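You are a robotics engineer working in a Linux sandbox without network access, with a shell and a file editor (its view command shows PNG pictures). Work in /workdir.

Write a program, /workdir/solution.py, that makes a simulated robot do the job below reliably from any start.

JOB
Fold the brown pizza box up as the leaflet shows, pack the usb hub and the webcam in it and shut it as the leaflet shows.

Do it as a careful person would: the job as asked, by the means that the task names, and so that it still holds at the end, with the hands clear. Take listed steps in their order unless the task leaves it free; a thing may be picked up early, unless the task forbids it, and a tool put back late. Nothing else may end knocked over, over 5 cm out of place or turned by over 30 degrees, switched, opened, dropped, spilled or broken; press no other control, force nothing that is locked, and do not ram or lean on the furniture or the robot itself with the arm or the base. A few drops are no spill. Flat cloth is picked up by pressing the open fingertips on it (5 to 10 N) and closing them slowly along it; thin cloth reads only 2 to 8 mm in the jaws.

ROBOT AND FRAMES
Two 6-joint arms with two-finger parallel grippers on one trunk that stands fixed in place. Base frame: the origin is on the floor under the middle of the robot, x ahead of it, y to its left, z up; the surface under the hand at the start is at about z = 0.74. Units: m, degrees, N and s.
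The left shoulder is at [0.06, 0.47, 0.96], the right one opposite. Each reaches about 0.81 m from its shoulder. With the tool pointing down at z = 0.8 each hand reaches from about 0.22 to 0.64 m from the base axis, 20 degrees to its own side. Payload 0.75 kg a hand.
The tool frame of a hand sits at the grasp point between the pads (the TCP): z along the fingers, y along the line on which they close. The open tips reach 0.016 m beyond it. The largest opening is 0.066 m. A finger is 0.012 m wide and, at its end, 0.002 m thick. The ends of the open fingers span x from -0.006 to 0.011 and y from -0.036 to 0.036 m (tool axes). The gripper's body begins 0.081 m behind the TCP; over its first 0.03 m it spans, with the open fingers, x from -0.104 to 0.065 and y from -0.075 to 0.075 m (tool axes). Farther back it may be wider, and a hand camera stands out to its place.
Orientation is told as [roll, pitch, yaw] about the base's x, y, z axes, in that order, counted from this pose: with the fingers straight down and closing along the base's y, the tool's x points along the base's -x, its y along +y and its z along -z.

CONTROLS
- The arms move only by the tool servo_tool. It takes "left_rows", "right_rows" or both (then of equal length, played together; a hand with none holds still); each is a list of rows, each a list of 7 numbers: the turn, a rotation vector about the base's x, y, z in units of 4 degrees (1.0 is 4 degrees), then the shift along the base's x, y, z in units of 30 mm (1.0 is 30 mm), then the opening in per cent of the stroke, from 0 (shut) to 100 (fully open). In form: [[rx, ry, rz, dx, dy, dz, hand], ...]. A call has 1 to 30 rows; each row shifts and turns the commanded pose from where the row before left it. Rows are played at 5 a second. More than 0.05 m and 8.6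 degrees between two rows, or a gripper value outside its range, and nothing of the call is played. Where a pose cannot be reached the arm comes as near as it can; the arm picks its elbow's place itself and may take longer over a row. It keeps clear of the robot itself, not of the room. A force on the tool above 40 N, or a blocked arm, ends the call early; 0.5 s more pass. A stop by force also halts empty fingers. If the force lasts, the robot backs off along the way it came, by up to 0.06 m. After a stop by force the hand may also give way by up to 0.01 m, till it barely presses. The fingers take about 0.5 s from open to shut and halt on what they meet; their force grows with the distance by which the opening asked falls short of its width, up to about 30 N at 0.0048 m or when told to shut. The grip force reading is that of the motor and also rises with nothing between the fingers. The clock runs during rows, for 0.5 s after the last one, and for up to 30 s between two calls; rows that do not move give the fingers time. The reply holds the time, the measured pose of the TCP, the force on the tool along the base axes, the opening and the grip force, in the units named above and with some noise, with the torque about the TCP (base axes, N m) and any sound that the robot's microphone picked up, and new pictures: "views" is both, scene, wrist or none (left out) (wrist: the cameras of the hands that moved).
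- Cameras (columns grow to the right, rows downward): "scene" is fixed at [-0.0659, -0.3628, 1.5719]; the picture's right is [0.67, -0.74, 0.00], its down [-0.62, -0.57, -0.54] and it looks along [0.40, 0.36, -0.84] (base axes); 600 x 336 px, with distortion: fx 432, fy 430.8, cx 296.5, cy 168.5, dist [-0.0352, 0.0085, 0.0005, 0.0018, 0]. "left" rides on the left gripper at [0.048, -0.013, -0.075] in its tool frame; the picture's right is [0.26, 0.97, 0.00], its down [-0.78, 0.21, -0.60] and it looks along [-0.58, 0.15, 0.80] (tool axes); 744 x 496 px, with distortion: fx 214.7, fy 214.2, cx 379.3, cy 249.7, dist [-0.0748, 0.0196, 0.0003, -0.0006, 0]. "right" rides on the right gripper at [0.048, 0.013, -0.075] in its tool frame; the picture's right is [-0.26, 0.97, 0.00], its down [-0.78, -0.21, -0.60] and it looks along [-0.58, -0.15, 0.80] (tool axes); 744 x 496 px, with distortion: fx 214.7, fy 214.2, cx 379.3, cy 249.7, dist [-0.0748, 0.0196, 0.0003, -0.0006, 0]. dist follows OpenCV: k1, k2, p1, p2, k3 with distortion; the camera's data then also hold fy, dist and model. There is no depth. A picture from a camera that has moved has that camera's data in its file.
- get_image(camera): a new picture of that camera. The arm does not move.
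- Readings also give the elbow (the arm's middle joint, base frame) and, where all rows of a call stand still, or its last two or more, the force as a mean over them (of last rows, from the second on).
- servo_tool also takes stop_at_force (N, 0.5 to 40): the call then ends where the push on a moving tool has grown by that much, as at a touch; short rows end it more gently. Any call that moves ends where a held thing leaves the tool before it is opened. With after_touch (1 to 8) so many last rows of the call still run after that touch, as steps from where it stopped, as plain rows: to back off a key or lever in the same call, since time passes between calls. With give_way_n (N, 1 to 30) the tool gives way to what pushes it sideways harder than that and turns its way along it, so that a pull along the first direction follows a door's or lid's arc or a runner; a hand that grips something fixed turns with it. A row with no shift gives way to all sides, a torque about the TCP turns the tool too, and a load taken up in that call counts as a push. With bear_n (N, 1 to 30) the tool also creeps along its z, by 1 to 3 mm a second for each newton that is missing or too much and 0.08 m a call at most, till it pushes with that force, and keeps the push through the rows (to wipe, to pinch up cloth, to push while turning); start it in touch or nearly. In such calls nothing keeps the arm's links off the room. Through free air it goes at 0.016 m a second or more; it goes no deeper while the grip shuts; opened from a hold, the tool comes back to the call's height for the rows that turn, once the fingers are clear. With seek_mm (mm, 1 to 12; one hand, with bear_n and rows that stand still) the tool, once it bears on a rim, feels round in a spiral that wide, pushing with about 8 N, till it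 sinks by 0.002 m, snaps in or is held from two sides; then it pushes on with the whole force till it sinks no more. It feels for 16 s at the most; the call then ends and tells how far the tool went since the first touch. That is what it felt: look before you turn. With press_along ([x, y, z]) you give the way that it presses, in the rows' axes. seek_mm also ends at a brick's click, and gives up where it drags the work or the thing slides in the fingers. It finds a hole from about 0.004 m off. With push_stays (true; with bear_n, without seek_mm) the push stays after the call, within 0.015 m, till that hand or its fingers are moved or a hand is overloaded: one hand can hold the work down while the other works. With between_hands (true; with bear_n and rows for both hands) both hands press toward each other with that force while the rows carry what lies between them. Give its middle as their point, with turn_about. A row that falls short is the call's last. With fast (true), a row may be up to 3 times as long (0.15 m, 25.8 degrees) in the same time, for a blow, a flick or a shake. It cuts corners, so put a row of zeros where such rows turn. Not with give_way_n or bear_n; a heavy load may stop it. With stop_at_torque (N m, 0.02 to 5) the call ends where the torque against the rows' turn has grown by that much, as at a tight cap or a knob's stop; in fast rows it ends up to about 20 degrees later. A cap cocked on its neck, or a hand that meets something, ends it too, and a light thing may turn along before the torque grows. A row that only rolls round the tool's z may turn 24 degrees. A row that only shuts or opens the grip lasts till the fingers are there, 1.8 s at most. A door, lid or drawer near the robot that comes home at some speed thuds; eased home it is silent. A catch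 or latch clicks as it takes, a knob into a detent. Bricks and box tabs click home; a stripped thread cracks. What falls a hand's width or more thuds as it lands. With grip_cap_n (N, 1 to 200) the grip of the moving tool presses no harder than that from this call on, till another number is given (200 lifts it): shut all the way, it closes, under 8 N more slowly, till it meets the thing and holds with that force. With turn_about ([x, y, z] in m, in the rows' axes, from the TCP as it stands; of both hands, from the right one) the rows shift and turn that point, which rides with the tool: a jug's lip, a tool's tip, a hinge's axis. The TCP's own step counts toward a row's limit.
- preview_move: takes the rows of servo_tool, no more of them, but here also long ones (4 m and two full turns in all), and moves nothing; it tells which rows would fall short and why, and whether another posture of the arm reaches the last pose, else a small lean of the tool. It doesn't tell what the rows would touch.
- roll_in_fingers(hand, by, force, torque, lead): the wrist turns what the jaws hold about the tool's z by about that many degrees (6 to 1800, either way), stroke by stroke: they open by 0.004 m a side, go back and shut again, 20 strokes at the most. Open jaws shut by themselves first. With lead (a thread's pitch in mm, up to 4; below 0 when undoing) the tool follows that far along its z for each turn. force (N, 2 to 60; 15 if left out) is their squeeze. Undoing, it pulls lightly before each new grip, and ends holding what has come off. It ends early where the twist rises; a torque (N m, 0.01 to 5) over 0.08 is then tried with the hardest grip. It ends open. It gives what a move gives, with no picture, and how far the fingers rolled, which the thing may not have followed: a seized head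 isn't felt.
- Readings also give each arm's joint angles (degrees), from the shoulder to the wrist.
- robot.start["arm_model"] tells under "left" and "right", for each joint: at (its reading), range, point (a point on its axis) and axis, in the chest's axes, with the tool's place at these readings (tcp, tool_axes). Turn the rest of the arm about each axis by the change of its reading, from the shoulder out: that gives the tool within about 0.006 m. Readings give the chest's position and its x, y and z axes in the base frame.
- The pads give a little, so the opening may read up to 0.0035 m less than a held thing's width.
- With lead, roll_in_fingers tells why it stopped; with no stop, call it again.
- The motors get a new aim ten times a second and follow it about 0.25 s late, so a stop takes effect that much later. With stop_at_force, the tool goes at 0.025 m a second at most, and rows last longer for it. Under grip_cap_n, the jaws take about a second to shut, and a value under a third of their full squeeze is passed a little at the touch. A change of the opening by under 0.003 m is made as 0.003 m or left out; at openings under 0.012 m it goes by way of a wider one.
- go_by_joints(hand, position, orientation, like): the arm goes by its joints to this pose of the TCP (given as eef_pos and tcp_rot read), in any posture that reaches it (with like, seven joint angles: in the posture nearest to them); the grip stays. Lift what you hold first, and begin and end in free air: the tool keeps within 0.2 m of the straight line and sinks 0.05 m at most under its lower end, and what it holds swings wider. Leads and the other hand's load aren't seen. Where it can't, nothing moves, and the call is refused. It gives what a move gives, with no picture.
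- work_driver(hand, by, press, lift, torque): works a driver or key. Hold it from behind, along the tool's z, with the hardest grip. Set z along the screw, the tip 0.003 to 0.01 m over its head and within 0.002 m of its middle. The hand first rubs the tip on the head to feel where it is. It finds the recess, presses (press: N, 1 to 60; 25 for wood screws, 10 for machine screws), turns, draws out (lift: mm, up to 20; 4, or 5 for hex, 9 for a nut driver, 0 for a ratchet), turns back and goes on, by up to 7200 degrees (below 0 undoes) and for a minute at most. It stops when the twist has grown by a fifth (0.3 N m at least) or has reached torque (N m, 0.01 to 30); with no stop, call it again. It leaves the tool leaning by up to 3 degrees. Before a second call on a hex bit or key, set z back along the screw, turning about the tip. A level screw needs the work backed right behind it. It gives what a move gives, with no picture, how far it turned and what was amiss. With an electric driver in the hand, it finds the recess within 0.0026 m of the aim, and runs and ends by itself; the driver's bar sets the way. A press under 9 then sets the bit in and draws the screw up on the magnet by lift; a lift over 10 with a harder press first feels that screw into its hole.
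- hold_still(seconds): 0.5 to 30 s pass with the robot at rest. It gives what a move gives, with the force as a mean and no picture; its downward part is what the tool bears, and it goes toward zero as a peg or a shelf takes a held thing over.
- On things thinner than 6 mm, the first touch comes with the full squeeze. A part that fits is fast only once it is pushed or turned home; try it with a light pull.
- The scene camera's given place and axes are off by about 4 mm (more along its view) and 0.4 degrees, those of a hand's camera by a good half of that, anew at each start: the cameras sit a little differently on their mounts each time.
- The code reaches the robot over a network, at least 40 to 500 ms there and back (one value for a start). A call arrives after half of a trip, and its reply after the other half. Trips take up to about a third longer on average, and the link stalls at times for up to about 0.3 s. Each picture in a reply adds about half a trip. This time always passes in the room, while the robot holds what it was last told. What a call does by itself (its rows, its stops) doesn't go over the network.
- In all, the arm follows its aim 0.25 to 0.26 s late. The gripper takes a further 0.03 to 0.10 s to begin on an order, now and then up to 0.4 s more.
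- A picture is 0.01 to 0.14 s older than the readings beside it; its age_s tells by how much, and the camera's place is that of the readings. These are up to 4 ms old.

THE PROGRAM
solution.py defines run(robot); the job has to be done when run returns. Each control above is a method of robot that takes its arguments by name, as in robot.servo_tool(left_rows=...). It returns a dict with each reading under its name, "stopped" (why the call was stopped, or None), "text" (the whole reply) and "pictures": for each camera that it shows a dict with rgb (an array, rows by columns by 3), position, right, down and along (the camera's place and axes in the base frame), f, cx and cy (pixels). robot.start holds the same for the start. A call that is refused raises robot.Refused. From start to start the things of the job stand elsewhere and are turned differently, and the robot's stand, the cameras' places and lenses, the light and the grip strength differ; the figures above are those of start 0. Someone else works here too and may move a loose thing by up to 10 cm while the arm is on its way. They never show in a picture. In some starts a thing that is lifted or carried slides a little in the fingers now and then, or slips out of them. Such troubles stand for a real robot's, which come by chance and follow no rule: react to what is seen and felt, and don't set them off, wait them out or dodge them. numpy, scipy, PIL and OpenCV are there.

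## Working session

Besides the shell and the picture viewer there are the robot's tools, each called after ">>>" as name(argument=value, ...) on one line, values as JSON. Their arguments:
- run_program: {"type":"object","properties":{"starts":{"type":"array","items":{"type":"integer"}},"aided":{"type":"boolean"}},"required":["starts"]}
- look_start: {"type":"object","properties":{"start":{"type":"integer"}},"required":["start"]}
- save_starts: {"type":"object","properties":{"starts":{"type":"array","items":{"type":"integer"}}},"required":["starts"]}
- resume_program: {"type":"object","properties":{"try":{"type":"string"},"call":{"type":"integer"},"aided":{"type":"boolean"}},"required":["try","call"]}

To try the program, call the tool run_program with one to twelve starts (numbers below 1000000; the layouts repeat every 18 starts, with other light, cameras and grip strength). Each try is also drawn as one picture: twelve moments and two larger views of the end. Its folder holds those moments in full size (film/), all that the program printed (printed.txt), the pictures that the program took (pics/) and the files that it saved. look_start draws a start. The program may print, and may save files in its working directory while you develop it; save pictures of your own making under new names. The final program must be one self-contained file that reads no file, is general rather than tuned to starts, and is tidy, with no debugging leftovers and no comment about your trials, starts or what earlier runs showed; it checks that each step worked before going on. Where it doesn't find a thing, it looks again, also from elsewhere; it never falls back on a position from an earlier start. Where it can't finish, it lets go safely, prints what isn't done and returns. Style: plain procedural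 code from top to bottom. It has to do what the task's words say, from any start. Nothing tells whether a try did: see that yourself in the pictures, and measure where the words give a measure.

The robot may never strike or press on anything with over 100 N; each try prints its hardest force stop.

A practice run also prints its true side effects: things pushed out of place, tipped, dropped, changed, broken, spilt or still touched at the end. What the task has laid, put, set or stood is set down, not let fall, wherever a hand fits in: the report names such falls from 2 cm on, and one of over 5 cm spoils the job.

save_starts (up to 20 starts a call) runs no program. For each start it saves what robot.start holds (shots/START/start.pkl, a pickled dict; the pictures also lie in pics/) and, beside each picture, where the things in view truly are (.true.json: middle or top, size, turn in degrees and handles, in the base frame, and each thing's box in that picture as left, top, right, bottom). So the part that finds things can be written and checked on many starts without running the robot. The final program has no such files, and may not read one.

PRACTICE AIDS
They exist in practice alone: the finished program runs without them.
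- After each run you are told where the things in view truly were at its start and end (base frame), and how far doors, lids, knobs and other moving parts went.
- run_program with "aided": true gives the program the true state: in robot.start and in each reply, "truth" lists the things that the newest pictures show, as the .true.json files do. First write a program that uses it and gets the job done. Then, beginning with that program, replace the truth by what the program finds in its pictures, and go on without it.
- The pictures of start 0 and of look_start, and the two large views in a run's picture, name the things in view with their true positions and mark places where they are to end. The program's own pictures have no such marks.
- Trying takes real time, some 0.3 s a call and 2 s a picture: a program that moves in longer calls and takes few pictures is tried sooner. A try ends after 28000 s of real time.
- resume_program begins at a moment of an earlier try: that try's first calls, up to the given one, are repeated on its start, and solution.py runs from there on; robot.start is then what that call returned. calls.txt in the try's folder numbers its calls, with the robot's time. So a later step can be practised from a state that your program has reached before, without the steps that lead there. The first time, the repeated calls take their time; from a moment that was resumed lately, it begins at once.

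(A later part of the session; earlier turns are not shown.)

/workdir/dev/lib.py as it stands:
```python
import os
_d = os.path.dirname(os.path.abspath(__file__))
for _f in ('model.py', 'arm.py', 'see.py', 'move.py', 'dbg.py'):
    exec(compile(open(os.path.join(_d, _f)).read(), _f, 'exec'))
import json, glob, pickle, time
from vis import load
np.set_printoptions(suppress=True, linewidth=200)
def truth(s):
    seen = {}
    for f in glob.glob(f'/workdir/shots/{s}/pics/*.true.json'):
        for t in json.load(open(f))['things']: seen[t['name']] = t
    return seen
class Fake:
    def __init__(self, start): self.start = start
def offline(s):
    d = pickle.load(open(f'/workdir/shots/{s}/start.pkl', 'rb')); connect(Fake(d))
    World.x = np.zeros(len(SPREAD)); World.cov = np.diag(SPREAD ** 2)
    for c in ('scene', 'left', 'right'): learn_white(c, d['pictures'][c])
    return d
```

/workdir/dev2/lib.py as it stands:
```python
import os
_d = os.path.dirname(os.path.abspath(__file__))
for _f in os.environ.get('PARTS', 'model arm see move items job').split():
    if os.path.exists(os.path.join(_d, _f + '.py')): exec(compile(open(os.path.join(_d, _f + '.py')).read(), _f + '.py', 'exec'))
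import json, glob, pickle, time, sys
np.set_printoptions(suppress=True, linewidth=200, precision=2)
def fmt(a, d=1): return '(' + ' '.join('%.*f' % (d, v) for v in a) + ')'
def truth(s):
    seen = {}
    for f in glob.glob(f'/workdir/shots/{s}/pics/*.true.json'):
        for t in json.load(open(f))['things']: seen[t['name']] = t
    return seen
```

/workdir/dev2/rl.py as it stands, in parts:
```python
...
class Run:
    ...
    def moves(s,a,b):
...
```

```bash
cd /workdir/dev2; cat model.py; cat dbg.py; cat dry.py; cat ed.py; cat build.sh
```

```text
"""Folds a pizza box as its leaflet shows, packs a usb hub and a webcam in it, and shuts it.

The box's frame has its origin in the middle of the floor, X away from the robot and Y toward the lid.
Places on the box are in mm; folds are in degrees, 0 when flat. A crease springs back, so each is bent well beyond its goal.
"""
import itertools
import math
import re
from types import SimpleNamespace

import cv2
import numpy as np
from scipy.optimize import minimize
from scipy.spatial.transform import Rotation

TABLE = 0.74
CARD = 0.003
PLATFORM = (0.177, 0.835)  # x and z of the upper edge of the platform that the robot stands on
UP = np.array([0.0, 0.0, 1.0])


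class Trouble(Exception):
    """A step could not be done."""


# ---------------------------------------------------------------- geometry


def rotvec(R):
    return Rotation.from_matrix(R).as_rotvec()


def spin(axis, radians):
    x, y, z = axis
    K = np.array([[0, -z, y], [z, 0, -x], [-y, x, 0]])
    return np.eye(3) + math.sin(radians) * K + (1 - math.cos(radians)) * K @ K


def from_rotvec(v):
    size = np.linalg.norm(v)
    return spin(v / max(size, 1e-12), size)


def yawed(degrees):
    return spin(UP, math.radians(degrees))


def heading(degrees):
    return np.array([math.cos(math.radians(degrees)), math.sin(math.radians(degrees))])


def block(x0, x1, y0, y1, *heights):
    return list(itertools.product((x0, x1), (y0, y1), heights))


# ---------------------------------------------------------------- the box's model


def mirrored(half):
    return half + [(-x, y) for x, y in half[::-1]]


def make_panels():
    """Panel: parent, a point of its crease, the crease's axis and its outline, in mm on the flat blank."""
    panels = {'base': (None, (0, 0), (1, 0), mirrored([(81.5, -81.5), (81.5, 81.5)]))}
    panels['front'] = ('base', (0, -81.5), (-1, 0), mirrored([(82, -133.5), (82, -81.5)]))
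    panels['top'] = ('front', (0, -132.6), (-1, 0), mirrored([(78.5, -139.3), (78.5, -133.5)]))
    panels['inner'] = ('top', (0, -139.3), (-1, 0),
                       mirrored([(27, -188), (28.5, -191), (60, -191), (61.5, -188), (75, -188), (78.5, -139.3)]))
    panels['back'] = ('base', (0, 81.5), (1, 0), mirrored([(82, 81.5), (82, 133.5)]))
    panels['lid'] = ('back', (0, 132.6), (1, 0), mirrored([(77.3, 133.5), (77.3, 286.2)]))
    panels['flap'] = ('lid', (0, 286.2), (1, 0), mirrored([(72, 286.2), (60.5, 328.5)]))
    for tag, s in (('+', 1), ('-', -1)):
        def flip(points):
            return [(s * x, y) for x, y in points][::s]
        panels['side' + tag] = ('base', (81.5 * s, 0), (0, -s), flip([(81.5, -78.3), (132.5, -78.3), (132.5, 78.3), (81.5, 78.3)]))
        panels['fear' + tag] = ('side' + tag, (0, -78.1), (-1, 0),
                                flip([(84.7, -138.3), (120, -138.3), (130.5, -119), (130.5, -78.3), (84.7, -78.3)]))
        panels['bear' + tag] = ('side' + tag, (0, 78.1), (1, 0),
                                flip([(84.7, 78.3), (130.5, 78.3), (130.5, 117.5), (120.5, 136.5), (84.7, 136.5)]))
        panels['wing' + tag] = ('lid', (77 * s, 0), (0, -s),
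                                flip([(77.3, 139.3), (80, 139.5), (94, 146), (107.5, 161), (120, 187), (120, 263.5), (77.3, 280)]))
    return panels


PANELS = make_panels()
NAMES = list(PANELS)
HINGES = NAMES[1:]
SLOTS = [[(x0, -77.6), (x0, -73), (x1, -73), (x1, -77.6)] for x0, x1 in ((26.3, 62.7), (-62.7, -26.3))]


def flat_labels():
    """A map of the flat blank in half millimetres that holds each panel's index, else -1."""
    labels = np.full((1100, 600), -1, np.int32)
    shapes = [(i, PANELS[n][3]) for i, n in enumerate(NAMES)] + [(-1, s) for s in SLOTS]
    for i, outline in shapes:
        cv2.fillPoly(labels, [np.round((np.array(outline) + (150, 200)) * 2).astype(np.int32)], i)
    return labels


LABELS = flat_labels()


def label_at(xy):
    col = np.clip(np.round(xy[..., 0] * 2000 + 300), 0, 599).astype(int)
    row = np.clip(np.round(xy[..., 1] * 2000 + 400), 0, 1099).astype(int)
    return LABELS[row, col]


def edge_samples(step=5.0):
    """Points along all outlines: panel, place, direction, and the panel across the crease (or -1)."""
    rows = []
    shapes = [(i, PANELS[n][3]) for i, n in enumerate(NAMES)] + [(0, s if s[0][0] < s[2][0] else s[::-1]) for s in SLOTS]
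    for i, outline in shapes:
        for a, b in zip(np.array(outline, float), np.roll(np.array(outline, float), -1, 0)):
            length = np.linalg.norm(b - a)
            if length < 8:
                continue
            n = max(1, int((length - 4) / step))
            for t in 2 + (np.arange(n) + 0.5) / n * (length - 4):
                rows.append([i, *(a + (b - a) * t / length) / 1000, *(b - a) / length])
    rows = np.array(rows)
    panel, place, along = rows[:, 0].astype(int), rows[:, 1:3], rows[:, 3:5]
    across = label_at(place + 0.001 * np.c_[along[:, 1], -along[:, 0]])
    joined = [k >= 0 and (PANELS[NAMES[k]][0] == NAMES[i] or PANELS[NAMES[i]][0] == NAMES[k]) for i, k in zip(panel, across)]
    return panel, place, along, np.where(joined, across, -1)


def descends(name, hinge):
    return name == hinge or (name != 'base' and descends(PANELS[name][0], hinge))


EDGE_PANEL, EDGE_PLACE, EDGE_ALONG, EDGE_ACROSS = edge_samples()
CARRIES = np.array([[descends(name, hinge) for hinge in HINGES] for name in NAMES])


def panel_frames(box, angles):
    """For each panel the turn and shift that take its flat mid-plane to its place in the base frame."""
    frames = {'base': (yawed(box[2]), np.array([box[0], box[1], TABLE + CARD / 2]))}
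    for name in HINGES:
        parent, point, axis, _ = PANELS[name]
        R, p = frames[parent]
        bend = spin((*axis, 0), math.radians(angles[name]))
        point = np.array([*point, 0]) / 1000
        frames[name] = (R @ bend, p + R @ (point - bend @ point))
    return np.array([frames[n][0] for n in NAMES]), np.array([frames[n][1] for n in NAMES])


def cast(frames, origin, rays):
    """The first panel that each ray meets, and after how many ray lengths."""
    Rs, ps = frames
    o = np.einsum('kji,kj->ki', Rs, origin - ps)
    d = np.einsum('kji,nj->kni', Rs, rays)
    t = -o[:, 2:3] / np.where(np.abs(d[..., 2]) < 1e-9, 1e-9, d[..., 2])
    hit = (label_at(o[:, None, :2] + t[..., None] * d[..., :2]) == np.arange(len(Rs))[:, None]) & (t > 0)
    t = np.where(hit, t, np.inf)
    return np.where(hit.any(0), t.argmin(0), -1), t.min(0)


# ================================================================ development only
import pickle, zlib, base64, traceback, time, sys
DBG = SimpleNamespace(n=0, looks=0, truth={}, last={}, log=[], start=None, depth=0, post=None, step=0, stale=set(), cpu=0)
PARTS = {'front wall': 'front', 'wall top': 'top', 'inner wall': 'inner', 'back wall': 'back', 'lid': 'lid', 'lid flap': 'flap',
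         'right side': 'side+', 'left side': 'side-', 'right front ear': 'fear+', 'left front ear': 'fear-',
         'right back ear': 'bear+', 'left back ear': 'bear-', 'right lid wing': 'wing+', 'left lid wing': 'wing-'}


def fmt(a, d=1):
    return '(' + ' '.join('%.*f' % (d, v) for v in a) + ')'


def in_box(p):
    return yawed(world.x[2]).T @ (p - at(0, 0, 0)) * 1000


def true_state(reply):
    out, t = {}, reply.get('truth') or []
    for thing in (t['things'] if isinstance(t, dict) else t):
        n = thing['name'][16:]
        if thing['name'].startswith('brown pizza box') and n in PARTS: out[PARTS[n]] = thing['now']
        if thing['name'] in ITEMS: out[thing['name']] = (*thing['centre'], thing['yaw'], thing.get('tilt', 0))
        if thing['name'] == 'brown pizza box': out['box'] = (*thing['centre'], thing['yaw'], thing['tilt'])
    return out


def where():
    return '/'.join(f.name for f in traceback.extract_stack() if f.name in globals() and f.name not in ('run', 'persist', 'where', 'play', 'go', 'go_free', 'estimate', 'look', 'job', 'approach', 'hover', 'spot_item', 'go_both', 'main'))[-46:]


class Counted:
    def __init__(self, robot):
        self.robot, self.start, self.Refused = robot, robot.start, robot.Refused
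        DBG.truth = true_state(robot.start)

    def __getattr__(self, name):
        def call(**kw):
            try:
                r = getattr(self.robot, name)(**kw)
            except self.Refused as e:
                print('!! refused', str(e)[:200]); raise
            DBG.n += 1
            if name != 'get_image': DBG.truth = {}
            if r.get('pictures'): DBG.truth = dict(DBG.truth, **true_state(r))
            if name != 'get_image':
                DBG.log.append(dict(kind='move', call=DBG.n, where=where(), reply={k: v for k, v in r.items() if k not in ('pictures', 'truth')}, x=world.x.copy(),
                                    hands={h: dict(aim=rig.aim[h], force=rig.force[h], grip=rig.grip[h]) for h in HANDS if h + '_rows' in kw}))
                if r.get('stopped') and 'left the tool' not in r['stopped']: pass
                for l in r['text'].split('\n'):
                    if 'heard' in l and ('thud' in l or VERBOSE): print('   #%d' % DBG.n, l[:100])
            return r
        return call


def slim(views):
    return [dict({k: w for k, w in v.items() if k not in ('rgb', 'balanced', 'tint', 'light', 'open', 'card', 'q', 'mount')}, crc=zlib.crc32(np.ascontiguousarray(v['rgb']).tobytes())) for v in views]


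def readings():
    return {k: v for k, v in rig.reply.items() if k not in ('pictures', 'truth', 'text')}


_estimate, _look, _spot_item, _back_off, _persist = estimate, look, spot_item, back_off, persist


def estimate(views, moved=None, searched=False, **expected):
    before, t0 = (world.x.copy(), world.cov.copy()), time.process_time()
    result = _estimate(views, moved, searched, **expected)
    DBG.looks += 1; DBG.cpu += time.process_time() - t0
    DBG.log.append(dict(kind='look', call=DBG.n, n=DBG.looks, where=where(), before=before, x=world.x.copy(), truth=DBG.truth, views=slim(views), reply=readings(),
                        args=dict(moved=moved, searched=searched, **expected), result=result))
    if result[0] <= LOST and result[1] >= 25 or searched and DBG.step: print(' ? #%d L%d %s %s share %.2f/%d%s' % (DBG.n, DBG.looks, where()[-16:], ''.join(v['name'][0] for v in views), *result, ' searched' * searched))
    return result


def look(*cameras, moved=None, **expected):
    views = _look(*cameras, moved=moved, **expected)
    t, notes = DBG.truth, []
    for h in HINGES:
        if h in t and h in expected and abs(t[h] - fold(h)) > (5 if h != 'top' else 9) or h in t and abs(t[h] - fold(h)) > 12:
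            if abs(DBG.last.get(h, 0) - (t[h] - fold(h))) > 8 and not ('ear' in h and t[h] < 0): notes.append('%s %.0f T%.0f%s' % (h, fold(h), t[h], '' if h in expected else '~'))
            DBG.last[h] = t[h] - fold(h)
            if GUARD and abs(t[h] - fold(h)) > GUARD: doubt(slot(h), 1.5, t[h])
        elif h in t: DBG.last[h] = 0
    if 'box' in t and (np.hypot(*(world.x[:2] - t['box'][:2])) > 0.012 or abs(world.x[2] - t['box'][3]) > 3 or t['box'][4] > 2):
        notes.append('box %s TRUE %s' % (fmt(world.x[:3] * (1000, 1000, 1), 0), fmt(np.array(t['box']) * (1000, 1000, 1000, 1, 1), 0)))
        if GUARD and np.hypot(*(world.x[:2] - t['box'][:2])) > 0.02: doubt(BOX, (0.003, 0.003, 1), (*t['box'][:2], t['box'][3]))
    if notes: print(' ! #%d L%d %s %s' % (DBG.n, DBG.looks, where().split('/')[-1], '; '.join(notes)))
    if VERBOSE and expected: print('   #%d L%d %s %s' % (DBG.n, DBG.looks, where()[-20:], ' '.join('%s %.0f/%.0f' % (h, fold(h), t.get(h, np.nan)) for h in expected)))
    return views


def spot_item(view, name):
    spot, t = _spot_item(view, name), DBG.truth.get(name)
    DBG.log.append(dict(kind='item', call=DBG.n, where=where(), name=name, x=world.x.copy(), truth=DBG.truth, views=slim([view]), reply=readings(), spot=spot))
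    if t and spot is not None and (np.hypot(*(spot[:2] - t[:2])) > 0.014 or abs((spot[2] - t[3] + 90) % 180 - 90) > 6 or t[4] > 3) or VERBOSE > 1:
        print(' ! #%d %s %s %s TRUE %s' % (DBG.n, name, view['name'], None if spot is None else fmt(spot * (1000, 1000, 1), 0), t and fmt(np.array(t) * (1000, 1000, 1000, 1, 1), 0)))
    return spot


def back_off():
    print('!! #%d TROUBLE' % DBG.n, str(sys.exc_info()[1])[:100], '@', '/'.join(f.name for f in traceback.extract_tb(sys.exc_info()[2]))[-70:])
    if STOP_AT_TROUBLE: raise SystemExit
    _back_off()


def checkpoint(name):
    state = dict(dbg={k: getattr(DBG, k) for k in ('n', 'looks', 'start', 'step')}, world=vars(world),
                 rig={k: v for k, v in vars(rig).items() if k not in ('robot', 'reply', 'arms')}, reply=readings())
    pickle.dump(state, open('cp_%s.pkl' % name, 'wb'))


def persist(step, hinges):
    DBG.step = [s[1] for s in STEPS].index(step)
    checkpoint(DBG.step); n, k = DBG.n, len(DBG.log)
    if DBG.step > LAST_STEP: raise SystemExit
    _persist(step, hinges)
    seen = {}
    for e in DBG.log[k:]:
        if e['kind'] == 'look': seen.update(e['truth'])
    pries = sum(1 for e in DBG.log[k:] if e['kind'] == 'look' and e['where'].endswith('start_fold') and not e['args']['searched'])
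    print('%d %s #%d-%d %s%s' % (DBG.step, step.__name__[:9], n, DBG.n, ' '.join('%s %.0f/%.0f' % (h, fold(h), seen.get(h, np.nan)) for h in hinges), ' pries %d' % pries if pries else ''))


job = run


def run(robot):
    try:
        if BLOB:
            state = pickle.loads(base64.b64decode(BLOB))
            vars(DBG).update(state['dbg']); vars(world).update(state['world']); vars(rig).update(state['rig'])
            rig.arms = {h: read_chain(DBG.start, h) for h in HANDS}
            rig.robot, rig.reply = Counted(robot), dict(state['reply'], **{k: v for k, v in robot.start.items() if k != 'pictures'})
            for _, step, hinges in STEPS[DBG.step:]: persist(step, hinges)
        else:
            DBG.start = {k: robot.start[k] for k in ('arm_model', 'chest position', 'chest axes')}
            job(Counted(robot))
    except SystemExit:
        pass
    except Exception:
        print(traceback.format_exc()[-900:])
    print('cpu %.0f of %.0f' % (DBG.cpu, time.process_time()))
    pickle.dump(dict(start=DBG.start, log=DBG.log, white=world.white), open('log.pkl', 'wb'))


GUARD, VERBOSE, STOP_AT_TROUBLE, LAST_STEP = 8, 0, False, 99
"""kinematic smoke test: python3 dry.py starts..."""
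import sys; sys.path.insert(0,'/workdir/dev2')
import lib; from lib import *
import traceback
from scipy.spatial import cKDTree
def where(): return '/'.join(f.name for f in traceback.extract_stack() if f.filename in('job.py','items.py','move.py') and f.name not in('run','persist','play','go','go_free','go_both'))[-60:]
def cloud(h,q,g):
    p,R,_=true_tool(h,q); pts=[]
    for part in hand_parts(g):
        pts.append(np.concatenate([part+t*(part[:,None]-part) for t in (0,.25,.5)]).reshape(-1,3))
    return p+np.unique(np.concatenate(pts).round(3),axis=0)@R.T
class Fake:
    class Refused(Exception): pass
    def __init__(s,d,T):
        s.start=d; s.r={k:v for k,v in d.items() if k!='pictures'}; s.n=s.pics=s.rows=0; s.T=T; s.worst={}; s.q={}; s.width=None
    def note(s,k,v):
        if k not in s.worst or v<s.worst[k][0]: s.worst[k]=(v,where())
    def servo_tool(s,views='none',**kw):
        s.n+=1; s.pics+=views!='none'
        for h in HANDS:
            if h not in s.q: s.q[h]=read_joints(h)
        n=max(len(kw.get(h+'_rows',[])) for h in HANDS); s.rows+=n; assert 0<n<=30
        for i in range(n):
            for h in HANDS:
                if h+'_rows' not in kw: continue
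                row=np.array(kw[h+'_rows'][i]); p,R=forward(h,s.q[h])[:2]
                s.q[h],miss=inverse(h,p+row[3:6]*.03,from_rotvec(np.radians(row[:3]*4))@R,s.q[h]); s.note('miss',-miss*1000)
                s.r[h+'_gripper_width']=max(row[6]*.00066,s.width if h=='right' and s.width else 0)
                s.note(h[0]+'q4',np.degrees(s.q[h][4]))
                if h=='left': s.note('lq1',np.degrees(s.q[h][1]))
            if i%3==0 or i==n-1:
                c={h:cloud(h,s.q[h],s.r[h+'_gripper_width']*1000) for h in HANDS}
                s.note('hands',cKDTree(c['left']).query(c['right'])[0].min()*1000)
                a=np.r_[c['left'],c['right']]
                s.note('platf',np.max(a[:,::2]-PLATFORM,axis=1).min()*1000)
                s.note('leaf',(.505+.727*(a[:,2]-TABLE)-a[:,0]+(a[:,2]>TABLE+.27)).min()*1000); s.note('zmin',(a[:,2].min()-TABLE)*1000)
        for h in HANDS:
            p,R=forward(h,s.q[h])[:2]; s.r[h+'_eef_pos']=p; s.r[h+'_tcp_rot']=Rotation.from_matrix(R@np.diag([-1.,1,-1])).as_euler('xyz',degrees=True)
            s.r[h+'_joint angles']=np.insert(np.degrees(s.q[h]),2,0); s.r[h+'_contact_force']=[0,0,20]
        if kw.get('grip_cap_n')==200: s.width=None
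        if kw.get('grip_cap_n') in(15,20): s.width=.03; s.r['right_gripper_width']=.03
        return dict(s.r,stopped=None,text='')
    def hold_still(s,seconds): s.rows+=5*seconds; s.n+=1; return dict(s.r,stopped=None,text='')
def one(s):
    d=pickle.load(open(f'/workdir/shots/{s}/start.pkl','rb')); T=truth(s); b=T['brown pizza box']; G=vars(lib)
    keep=dict(G); fake=Fake(d,T); items={n:np.array([*T[n]['centre'][:2],T[n]['yaw']]) for n in ITEMS}; out=[]
    def look(*c,moved=None,**e):
        if moved is not None: world.x[BOX]=moved
        for h,a in e.items(): world.x[slot(h)]=a
        return [None]
    def let_go():
        tip,R=tip_now('right'); items[min(items,key=lambda n:n!=G['_name'])]=np.array([*tip[:2],np.degrees(np.arctan2(R[1,0],R[0,0]))]); keep['let_go']()
    def bring(name,goal,there):
        G['_name']=name; out.append('%s->%s'%(name[0],fmt(goal()*(1000,1000,1),0))); keep['bring'](name,goal,there)
    def back_off():
        out.append('\n   TROUBLE %s @%s'%(sys.exc_info()[1],'/'.join(f.name for f in traceback.extract_tb(sys.exc_info()[2])))); raise SystemExit
    def free_spot(name):
        return np.array([.3 if name=='webcam' else .45,-.2,0])
    G.update(look=look,views_of=lambda*c:[None],seat_camera=lambda v:0,estimate=lambda*a,**k:(1,100),find_box=lambda*a:(1,(*b['centre'][:2],b['yaw'])),
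             spot_item=lambda v,n:items[n].copy(),let_go=let_go,bring=bring,back_off=back_off,free_spot=free_spot,print=lambda*a:0,STIFFNESS=STIFFNESS*1e6,FRICTION=FRICTION*0)
    G['STEPS']=STEPS[:int(os.environ.get('N',99))]
    try: run(fake)
    except SystemExit: pass
    except Exception: out.append(traceback.format_exc()[-700:])
    G.update(keep)
    o='%d calls %d pics %d time %d %s'%(s,fake.n,fake.pics,fake.rows/5+fake.n*.6,' '.join(out))
    lim=dict(miss=-2,lq4=12,rq4=12,lq1=-29,hands=9,platf=8,zmin=-6); lim['leaf']=10
    return o+''.join('\n   %s %.0f %s'%(k,*v) for k,v in fake.worst.items() if v[0]<lim[k] and not (k=='leaf' and 'pick' in v[1]) or len(sys.argv)==2)
from multiprocessing import Pool
print('\n'.join(Pool(2).map(one,map(int,sys.argv[1:]))))
import re
def sub(f,a,b,n=1):
    s=open(f).read(); assert s.count(a)>=1,(f,a); assert n==0 or s.count(a)==n,(f,a,s.count(a)); open(f,'w').write(s.replace(a,b))
def body(f,name,new):
    s=open(f).read(); i=s.index('\ndef %s('%name)+1; m=re.search(r'\n\n\n(?=\S)',s[i:]); j=i+m.start() if m else len(s)-1
    open(f,'w').write(s[:i]+new.strip('\n')+s[j:])
#!/bin/bash
# build.sh ['python settings'] ; CP=runs/x/cp_N.pkl embeds a checkpoint ; FINAL=1 leaves dbg out
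cd /workdir/dev2; cat model.py arm.py see.py move.py items.py job.py > ../solution.py
if [ -z "$FINAL" ]; then cat dbg.py >> ../solution.py; echo "$1" >> ../solution.py
if [ -n "$CP" ]; then python3 -c "
import base64,pickle,glob
b=open(glob.glob('/workdir/$CP')[0],'rb').read(); open('/workdir/solution.py','a').write('\nBLOB = %r\n' % base64.b64encode(b).decode()); print('resume at call', pickle.loads(b)['dbg']['n'])"
else echo "BLOB = None" >> ../solution.py; fi; fi
python3 -c "import ast;ast.parse(open('/workdir/solution.py').read())"
```

```bash
cd /workdir/dev2; sed -n 300,317p job.py; cat /tmp/t7.py; cat rl.py
```

```text
def front_station(point, lean, gap, finger, **more):
    """The right hand with its near (-1) or far (+1) fingertip at a point (Y, Z) before the front wall."""
    return pose(10, *point, (0, -lean), (1, 0), (0, finger), gap, **more)


def raise_front():
    """Lifts the front wall, with its roll in line, on the ramp of the near finger's pad."""
    ramp, edge = heading(125), on_inner_wall(fold('front'), curl(), 48.7)
    slack = min((edge[1] - 2.5) / ramp[1], 20)
    start = front_station(edge - slack * ramp - (10, 0), 30, 46, -1)
    approach('right', start, 46, back=0.03)
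    path = [front_station(on_inner_wall(f, curl() + 0.3 * f, 48.7) - slack * ramp + (2, 0), 30, 46, -1) for f in range(0, 81, 8)]
    go('right', [start] + path + [dict(rows=3)], 0.05)
    go_free('right', path[:4:-1] + [dict(shift=box_way(0, -0.025)), dict(back=0.03)], 0.08, see=True)
    look('right', front=40, top=4, inner=10)

import sys; sys.path.insert(0,'/workdir/dev2')
from rl import *
for name in sys.argv[1:]:
    R=Run(name); L=R.log
    ks=[i for i,e in enumerate(L) if e['kind']=='move' and e['where'].endswith('roll_front')]
    if not ks: continue
    k=ks[0]; t={}
    for e in L[:k]:
        if e['kind']=='look': t.update(e['truth'])
    o=name[:3]+name[9:]+' s %.0f %.0f e %.0f %.0f |'%tuple(t[h] for h in('side+','side-','fear+','fear-'))
    for e in L[k+3:k+12]:
        if e['kind']!='move' or 'leave' in e['where']: break
        rig.reply=e['reply']; world.x=e['x']; p=in_box(tip_now('right')[0]) if 0 else yawed(world.x[2]).T@(tip_now('right')[0]-at(0,0,0))*1000
        o+=' %.0f,%.0f w%.1f g%.0f%s;'%(p[1],p[2],opening('right'),e['reply']['right_gripper_force'],' CLICK'*('click' in e['reply']['text']))
    print(o)
"""run-log access: from rl import *; R=Run('066_start3'); R.views(entry) restores the state and gives the views"""
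import sys; sys.path.insert(0,'/workdir/dev2')
import lib; from lib import *
import zlib
from PIL import Image
class Run:
    def __init__(s,name):
        s.dir=sorted(glob.glob(f'/workdir/runs/{name}*'))[0]; d=pickle.load(open(s.dir+'/log.pkl','rb')); s.log=d['log']; s.d=d; s.crc=None; s.use()
    def use(s):
        rig.arms={h:read_chain(s.d['start'],h) for h in HANDS}; world.white=s.d['white']
    def file(s,v):
        if s.crc is None:
            c=s.dir+'/crc.pkl'
            if not os.path.exists(c): pickle.dump({zlib.crc32(np.ascontiguousarray(np.array(Image.open(f).convert('RGB'))).tobytes()):f for f in glob.glob(s.dir+'/pics/*.png')},open(c,'wb'))
            s.crc=pickle.load(open(c,'rb'))
        return s.crc[v['crc']]
    def views(s,e):
        s.use(); rig.reply=e['reply']
        world.x,world.cov=(e['before'][0].copy(),e['before'][1].copy()) if 'before' in e else (e['x'].copy(),np.diag(SPREAD**2))
        return [prepare(v['name'],dict(v,rgb=np.array(Image.open(s.file(v)).convert('RGB')))) for v in e['views']]
    def look(s,n): return next(e for e in s.log if e['kind']=='look' and e['n']==n)
    def moves(s,a,b):
        s.use()
        for e in s.log:
            if not a<=e['call']<=b: continue
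            if e['kind']=='move':
                rig.reply=e['reply']; world.x=e['x']; o='#%d %s %.0f'%(e['call'],e['where'][-20:],e['reply']['clock'])
                for h,v in e['hands'].items():
                    t,R=tip_now(h); ta,Ra=tip_at(h,v['aim']); B=yawed(world.x[2]).T
                    o+=' %s tip%s off%s rot%s F%s/%s w%.1f'%(h[0],fmt(B@(t-at(0,0,0))*1000,0),fmt(B@(t-ta)*1000,0),fmt(np.degrees(B@rotvec(R@Ra.T)),1),fmt(B@e['reply'][h+'_contact_force'],0),fmt(B@v['force'],0),opening(h))
                print(o,*[l[:40] for l in e['reply']['text'].split('\n') if 'heard' in l],(e['reply']['stopped'] or '')[:60])
            elif e['kind']=='look':
                t=e['truth']; print('   L%d %s %.2f/%d box%s%s'%(e['n'],''.join(v['name'][0] for v in e['views']),*e['result'],fmt(e['x'][:3]*(1000,1000,1),0),fmt(np.array(t['box'])[[0,1,3,4]]*(1000,1000,1,1),0) if 'box' in t else ''),
                    ' '.join('%s %.0f/%.0f'%(h,e['x'][slot(h)],t.get(h,np.nan)) for h in HINGES if h in e['args'] or abs(t.get(h,np.nan)-e['x'][slot(h)])>5))
            else:
                t=e['truth'].get(e['name']); print('   item',e['name'],e['views'][0]['name'],None if e['spot'] is None else fmt(e['spot']*(1000,1000,1),0),t and fmt(np.array(t)*(1000,1000,1000,1,1),0),s.file(e['views'][0])[-13:])
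def draw(view,colour=(0,255,0)):
    im=np.ascontiguousarray(view['rgb'][...,::-1]).copy(); im=np.clip(im*(190/world.white[view['name']][::-1]),0,255).astype(np.uint8)
    im[view['open']<.5]=im[view['open']<.5]//2+np.array([40,0,0],np.uint8)
    e=match_edges(true_camera(view),frames_now(),3)
    for uv,k,s in zip(e.uv,e.kind,e.sure): cv2.circle(im,tuple(int(round(a)) for a in uv),2 if k==0 else 1,(0,255,0) if s>.5 else (0,0,255),-1)
    return im
def show(ims,cols=2,w=640):
    ims=[cv2.resize(i,(w,w*2//3),interpolation=cv2.INTER_AREA) for i in ims]; ims+=[ims[0]*0]*(-len(ims)%cols)
    cv2.imwrite('/workdir/my/a.png',np.vstack([np.hstack(ims[i:i+cols]) for i in range(0,len(ims),cols)]))
if __name__=='__main__':
    R=Run(sys.argv[1])
    if sys.argv[2]=='L':
        ims=[]
        for n in sys.argv[3:]:
            e=R.look(int(n)); vs=R.views(e); world.x=e['x']; ims+=[draw(v) for v in vs]
        show(ims)
    else: R.moves(int(sys.argv[2]),int(sys.argv[3]))
```

```bash
cd /workdir/dev2; python3 /tmp/t7.py 069_start2 069_start5 069_start6 069_start7 069_start9 069_start14 068_start 067_start3 2>&1 | cut -c1-330; python3 - <<'E'
import sys; sys.path.insert(0,'/workdir/dev2')
from rl import *
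R=Run('069_start2')
ks=[e['call'] for e in R.log if e['kind']=='move' and 'roll_front' in e['where']]
R.moves(ks[0]-1,ks[0]+22)
E
```

```text
0692 s 85 86 e 86 85 | -68,20 w25.8 g7; -76,17 w8.3 g24; -77,17 w8.3 g24; -77,17 w8.3 g23; -79,17 w8.3 g24; -78,16 w8.3 g23; -79,16 w8.3 g23; -79,15 w8.3 g24;
0695 s 85 87 e 84 89 | -70,14 w26.2 g1; -76,14 w8.1 g33; -77,14 w8.9 g7; -77,12 w9.2 g8 CLICK;
0696 s 86 84 e 87 88 | -72,15 w26.2 g2; -74,16 w17.3 g27; -78,16 w8.2 g28; -78,16 w8.8 g7; -78,14 w9.2 g7 CLICK;
0697 s 86 88 e 88 85 | -70,14 w25.6 g1; -76,14 w8.4 g30; -77,13 w9.2 g8; -81,6 w9.6 g6 CLICK;
0699 s 87 85 e 87 87 | -71,14 w24.0 g2; -77,13 w8.4 g22; -78,14 w8.4 g21; -78,13 w8.4 g22; -78,13 w8.4 g21; -78,13 w8.4 g22; -79,13 w8.4 g22; -79,13 w8.4 g22;
06914 s 84 86 e 86 86 | -70,14 w25.7 g2; -77,14 w8.3 g28; -77,13 w8.9 g7; -79,9 w9.6 g7; -81,8 w9.2 g6; -83,2 w9.6 g7; -84,5 w9.2 g5; -85,2 w9.2 g6 CLICK;
0673 s 85 87 e 84 87 | -71,14 w23.9 g3; -73,14 w17.6 g24; -74,14 w18.1 g8; -74,14 w17.8 g8;
#131 ld_front/raise_front 394 r tip(11 -162 107) off(1 -1 -2) rot(-0.1 0.0 -0.3) F(6 6 -4)/(0 0 0) w46.1 
   L53 r 0.91/97 box(348 97 -1)(354 102 -1 0) front 43/44 top 7/1 inner 10/15
#132 old_front/roll_front 401 r tip(10 -189 110) off(0 1 1) rot(-0.0 -0.0 -0.2) F(7 7 -3)/(0 0 0) w0.0 
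#133 old_front/roll_front 407 r tip(8 -67 32) off(-2 -6 -9) rot(-0.7 0.3 0.1) F(-5 -8 4)/(0 0 -4) w56.6 
#134 old_front/roll_front 409 r tip(7 -68 21) off(-3 -4 -6) rot(-0.7 -0.3 -0.0) F(-6 -10 4)/(0 0 -3) w43.3 
#135 old_front/roll_front 410 r tip(6 -68 20) off(-4 4 5) rot(0.6 -0.8 0.5) F(7 16 4)/(0 0 -1) w25.8 
#136 roll_front/seat_tabs 412 r tip(6 -76 17) off(-3 2 6) rot(0.3 -0.5 0.5) F(3 8 2)/(0 0 0) w8.3 
#137 roll_front/seat_tabs 414 r tip(7 -77 17) off(-3 1 6) rot(0.3 -0.5 0.5) F(-4 12 5)/(-0 -10 0) w8.3 
#138 roll_front/seat_tabs 416 r tip(7 -77 17) off(-3 1 6) rot(0.6 -0.7 0.4) F(2 21 14)/(-0 -10 -10) w8.3 
#139 roll_front/seat_tabs 417 r tip(7 -79 17) off(-3 -1 6) rot(0.1 -0.5 0.6) F(-8 1 2)/(-0 -10 0) w8.3 
#140 roll_front/seat_tabs 419 r tip(7 -78 16) off(-3 -0 5) rot(0.0 -0.5 0.5) F(2 21 20)/(-0 -10 -15) w8.3 
#141 roll_front/seat_tabs 421 r tip(7 -79 16) off(-3 -1 5) rot(0.0 -0.6 0.5) F(-10 -2 2)/(-0 -10 0) w8.3 
#142 roll_front/seat_tabs 422 r tip(8 -79 15) off(-2 -1 4) rot(0.2 -0.6 0.5) F(2 21 27)/(-0 -10 -20) w8.3 
#143 oll_front/leave_wall 425 r tip(9 -82 82) off(-1 -4 -9) rot(-1.2 0.3 0.7) F(-0 1 -6)/(0 0 0) w33.2 
   L54 r 0.44/50 box(348 96 -1)(353 99 -1 0) front 41/52 top 82/34 inner 32/70
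#144 uck_front_ears/slide 432 l tip(-21 64 6) off(-1 1 1) rot(0.1 -0.2 -0.4) F(6 -5 9)/(0 0 -16) w53.9 
#145 old_front/roll_front 434 r tip(12 -112 90) off(2 3 7) rot(0.7 -0.1 -0.1) F(7 9 -3)/(0 0 0) w65.9 
#146 old_front/roll_front 437 r tip(6 -69 31) off(-4 -7 -9) rot(-1.0 0.6 -0.0) F(-5 -9 2)/(0 0 -4) w57.0 
#147 old_front/roll_front 439 r tip(8 -71 20) off(-2 -7 -7) rot(-1.0 0.3 -0.4) F(-7 -14 4)/(0 0 -3) w44.2 
#148 old_front/roll_front 441 r tip(8 -75 17) off(-2 -3 2) rot(0.1 -0.1 -0.2) F(0 1 0)/(0 0 -1) w42.3 
#149 roll_front/seat_tabs 443 r tip(9 -75 17) off(-1 3 6) rot(0.9 -0.6 -0.1) F(7 14 3)/(0 0 0) w42.3 
#150 roll_front/seat_tabs 445 r tip(8 -75 17) off(-2 3 6) rot(0.8 -0.6 -0.1) F(-3 -3 -4)/(0 0 5) w42.3 
#151 roll_front/seat_tabs 446 r tip(9 -78 17) off(-1 0 6) rot(0.4 -0.6 0.4) F(1 17 3)/(0 -10 0) w43.3 
#152 roll_front/seat_tabs 448 r tip(7 -84 9) off(-3 -6 -2) rot(-0.8 -0.3 1.1) F(-3 10 7)/(0 -10 -10) w42.6 
#153 roll_front/seat_tabs 450 r tip(7 -79 13) off(-3 -1 2) rot(0.1 -0.4 1.3) F(-1 -2 -4)/(0 0 5) w41.4 
#154 roll_front/seat_tabs 452 r tip(9 -83 13) off(-1 -5 2) rot(-0.6 -0.5 1.6) F(-2 8 0)/(0 -10 0) w41.9 
```

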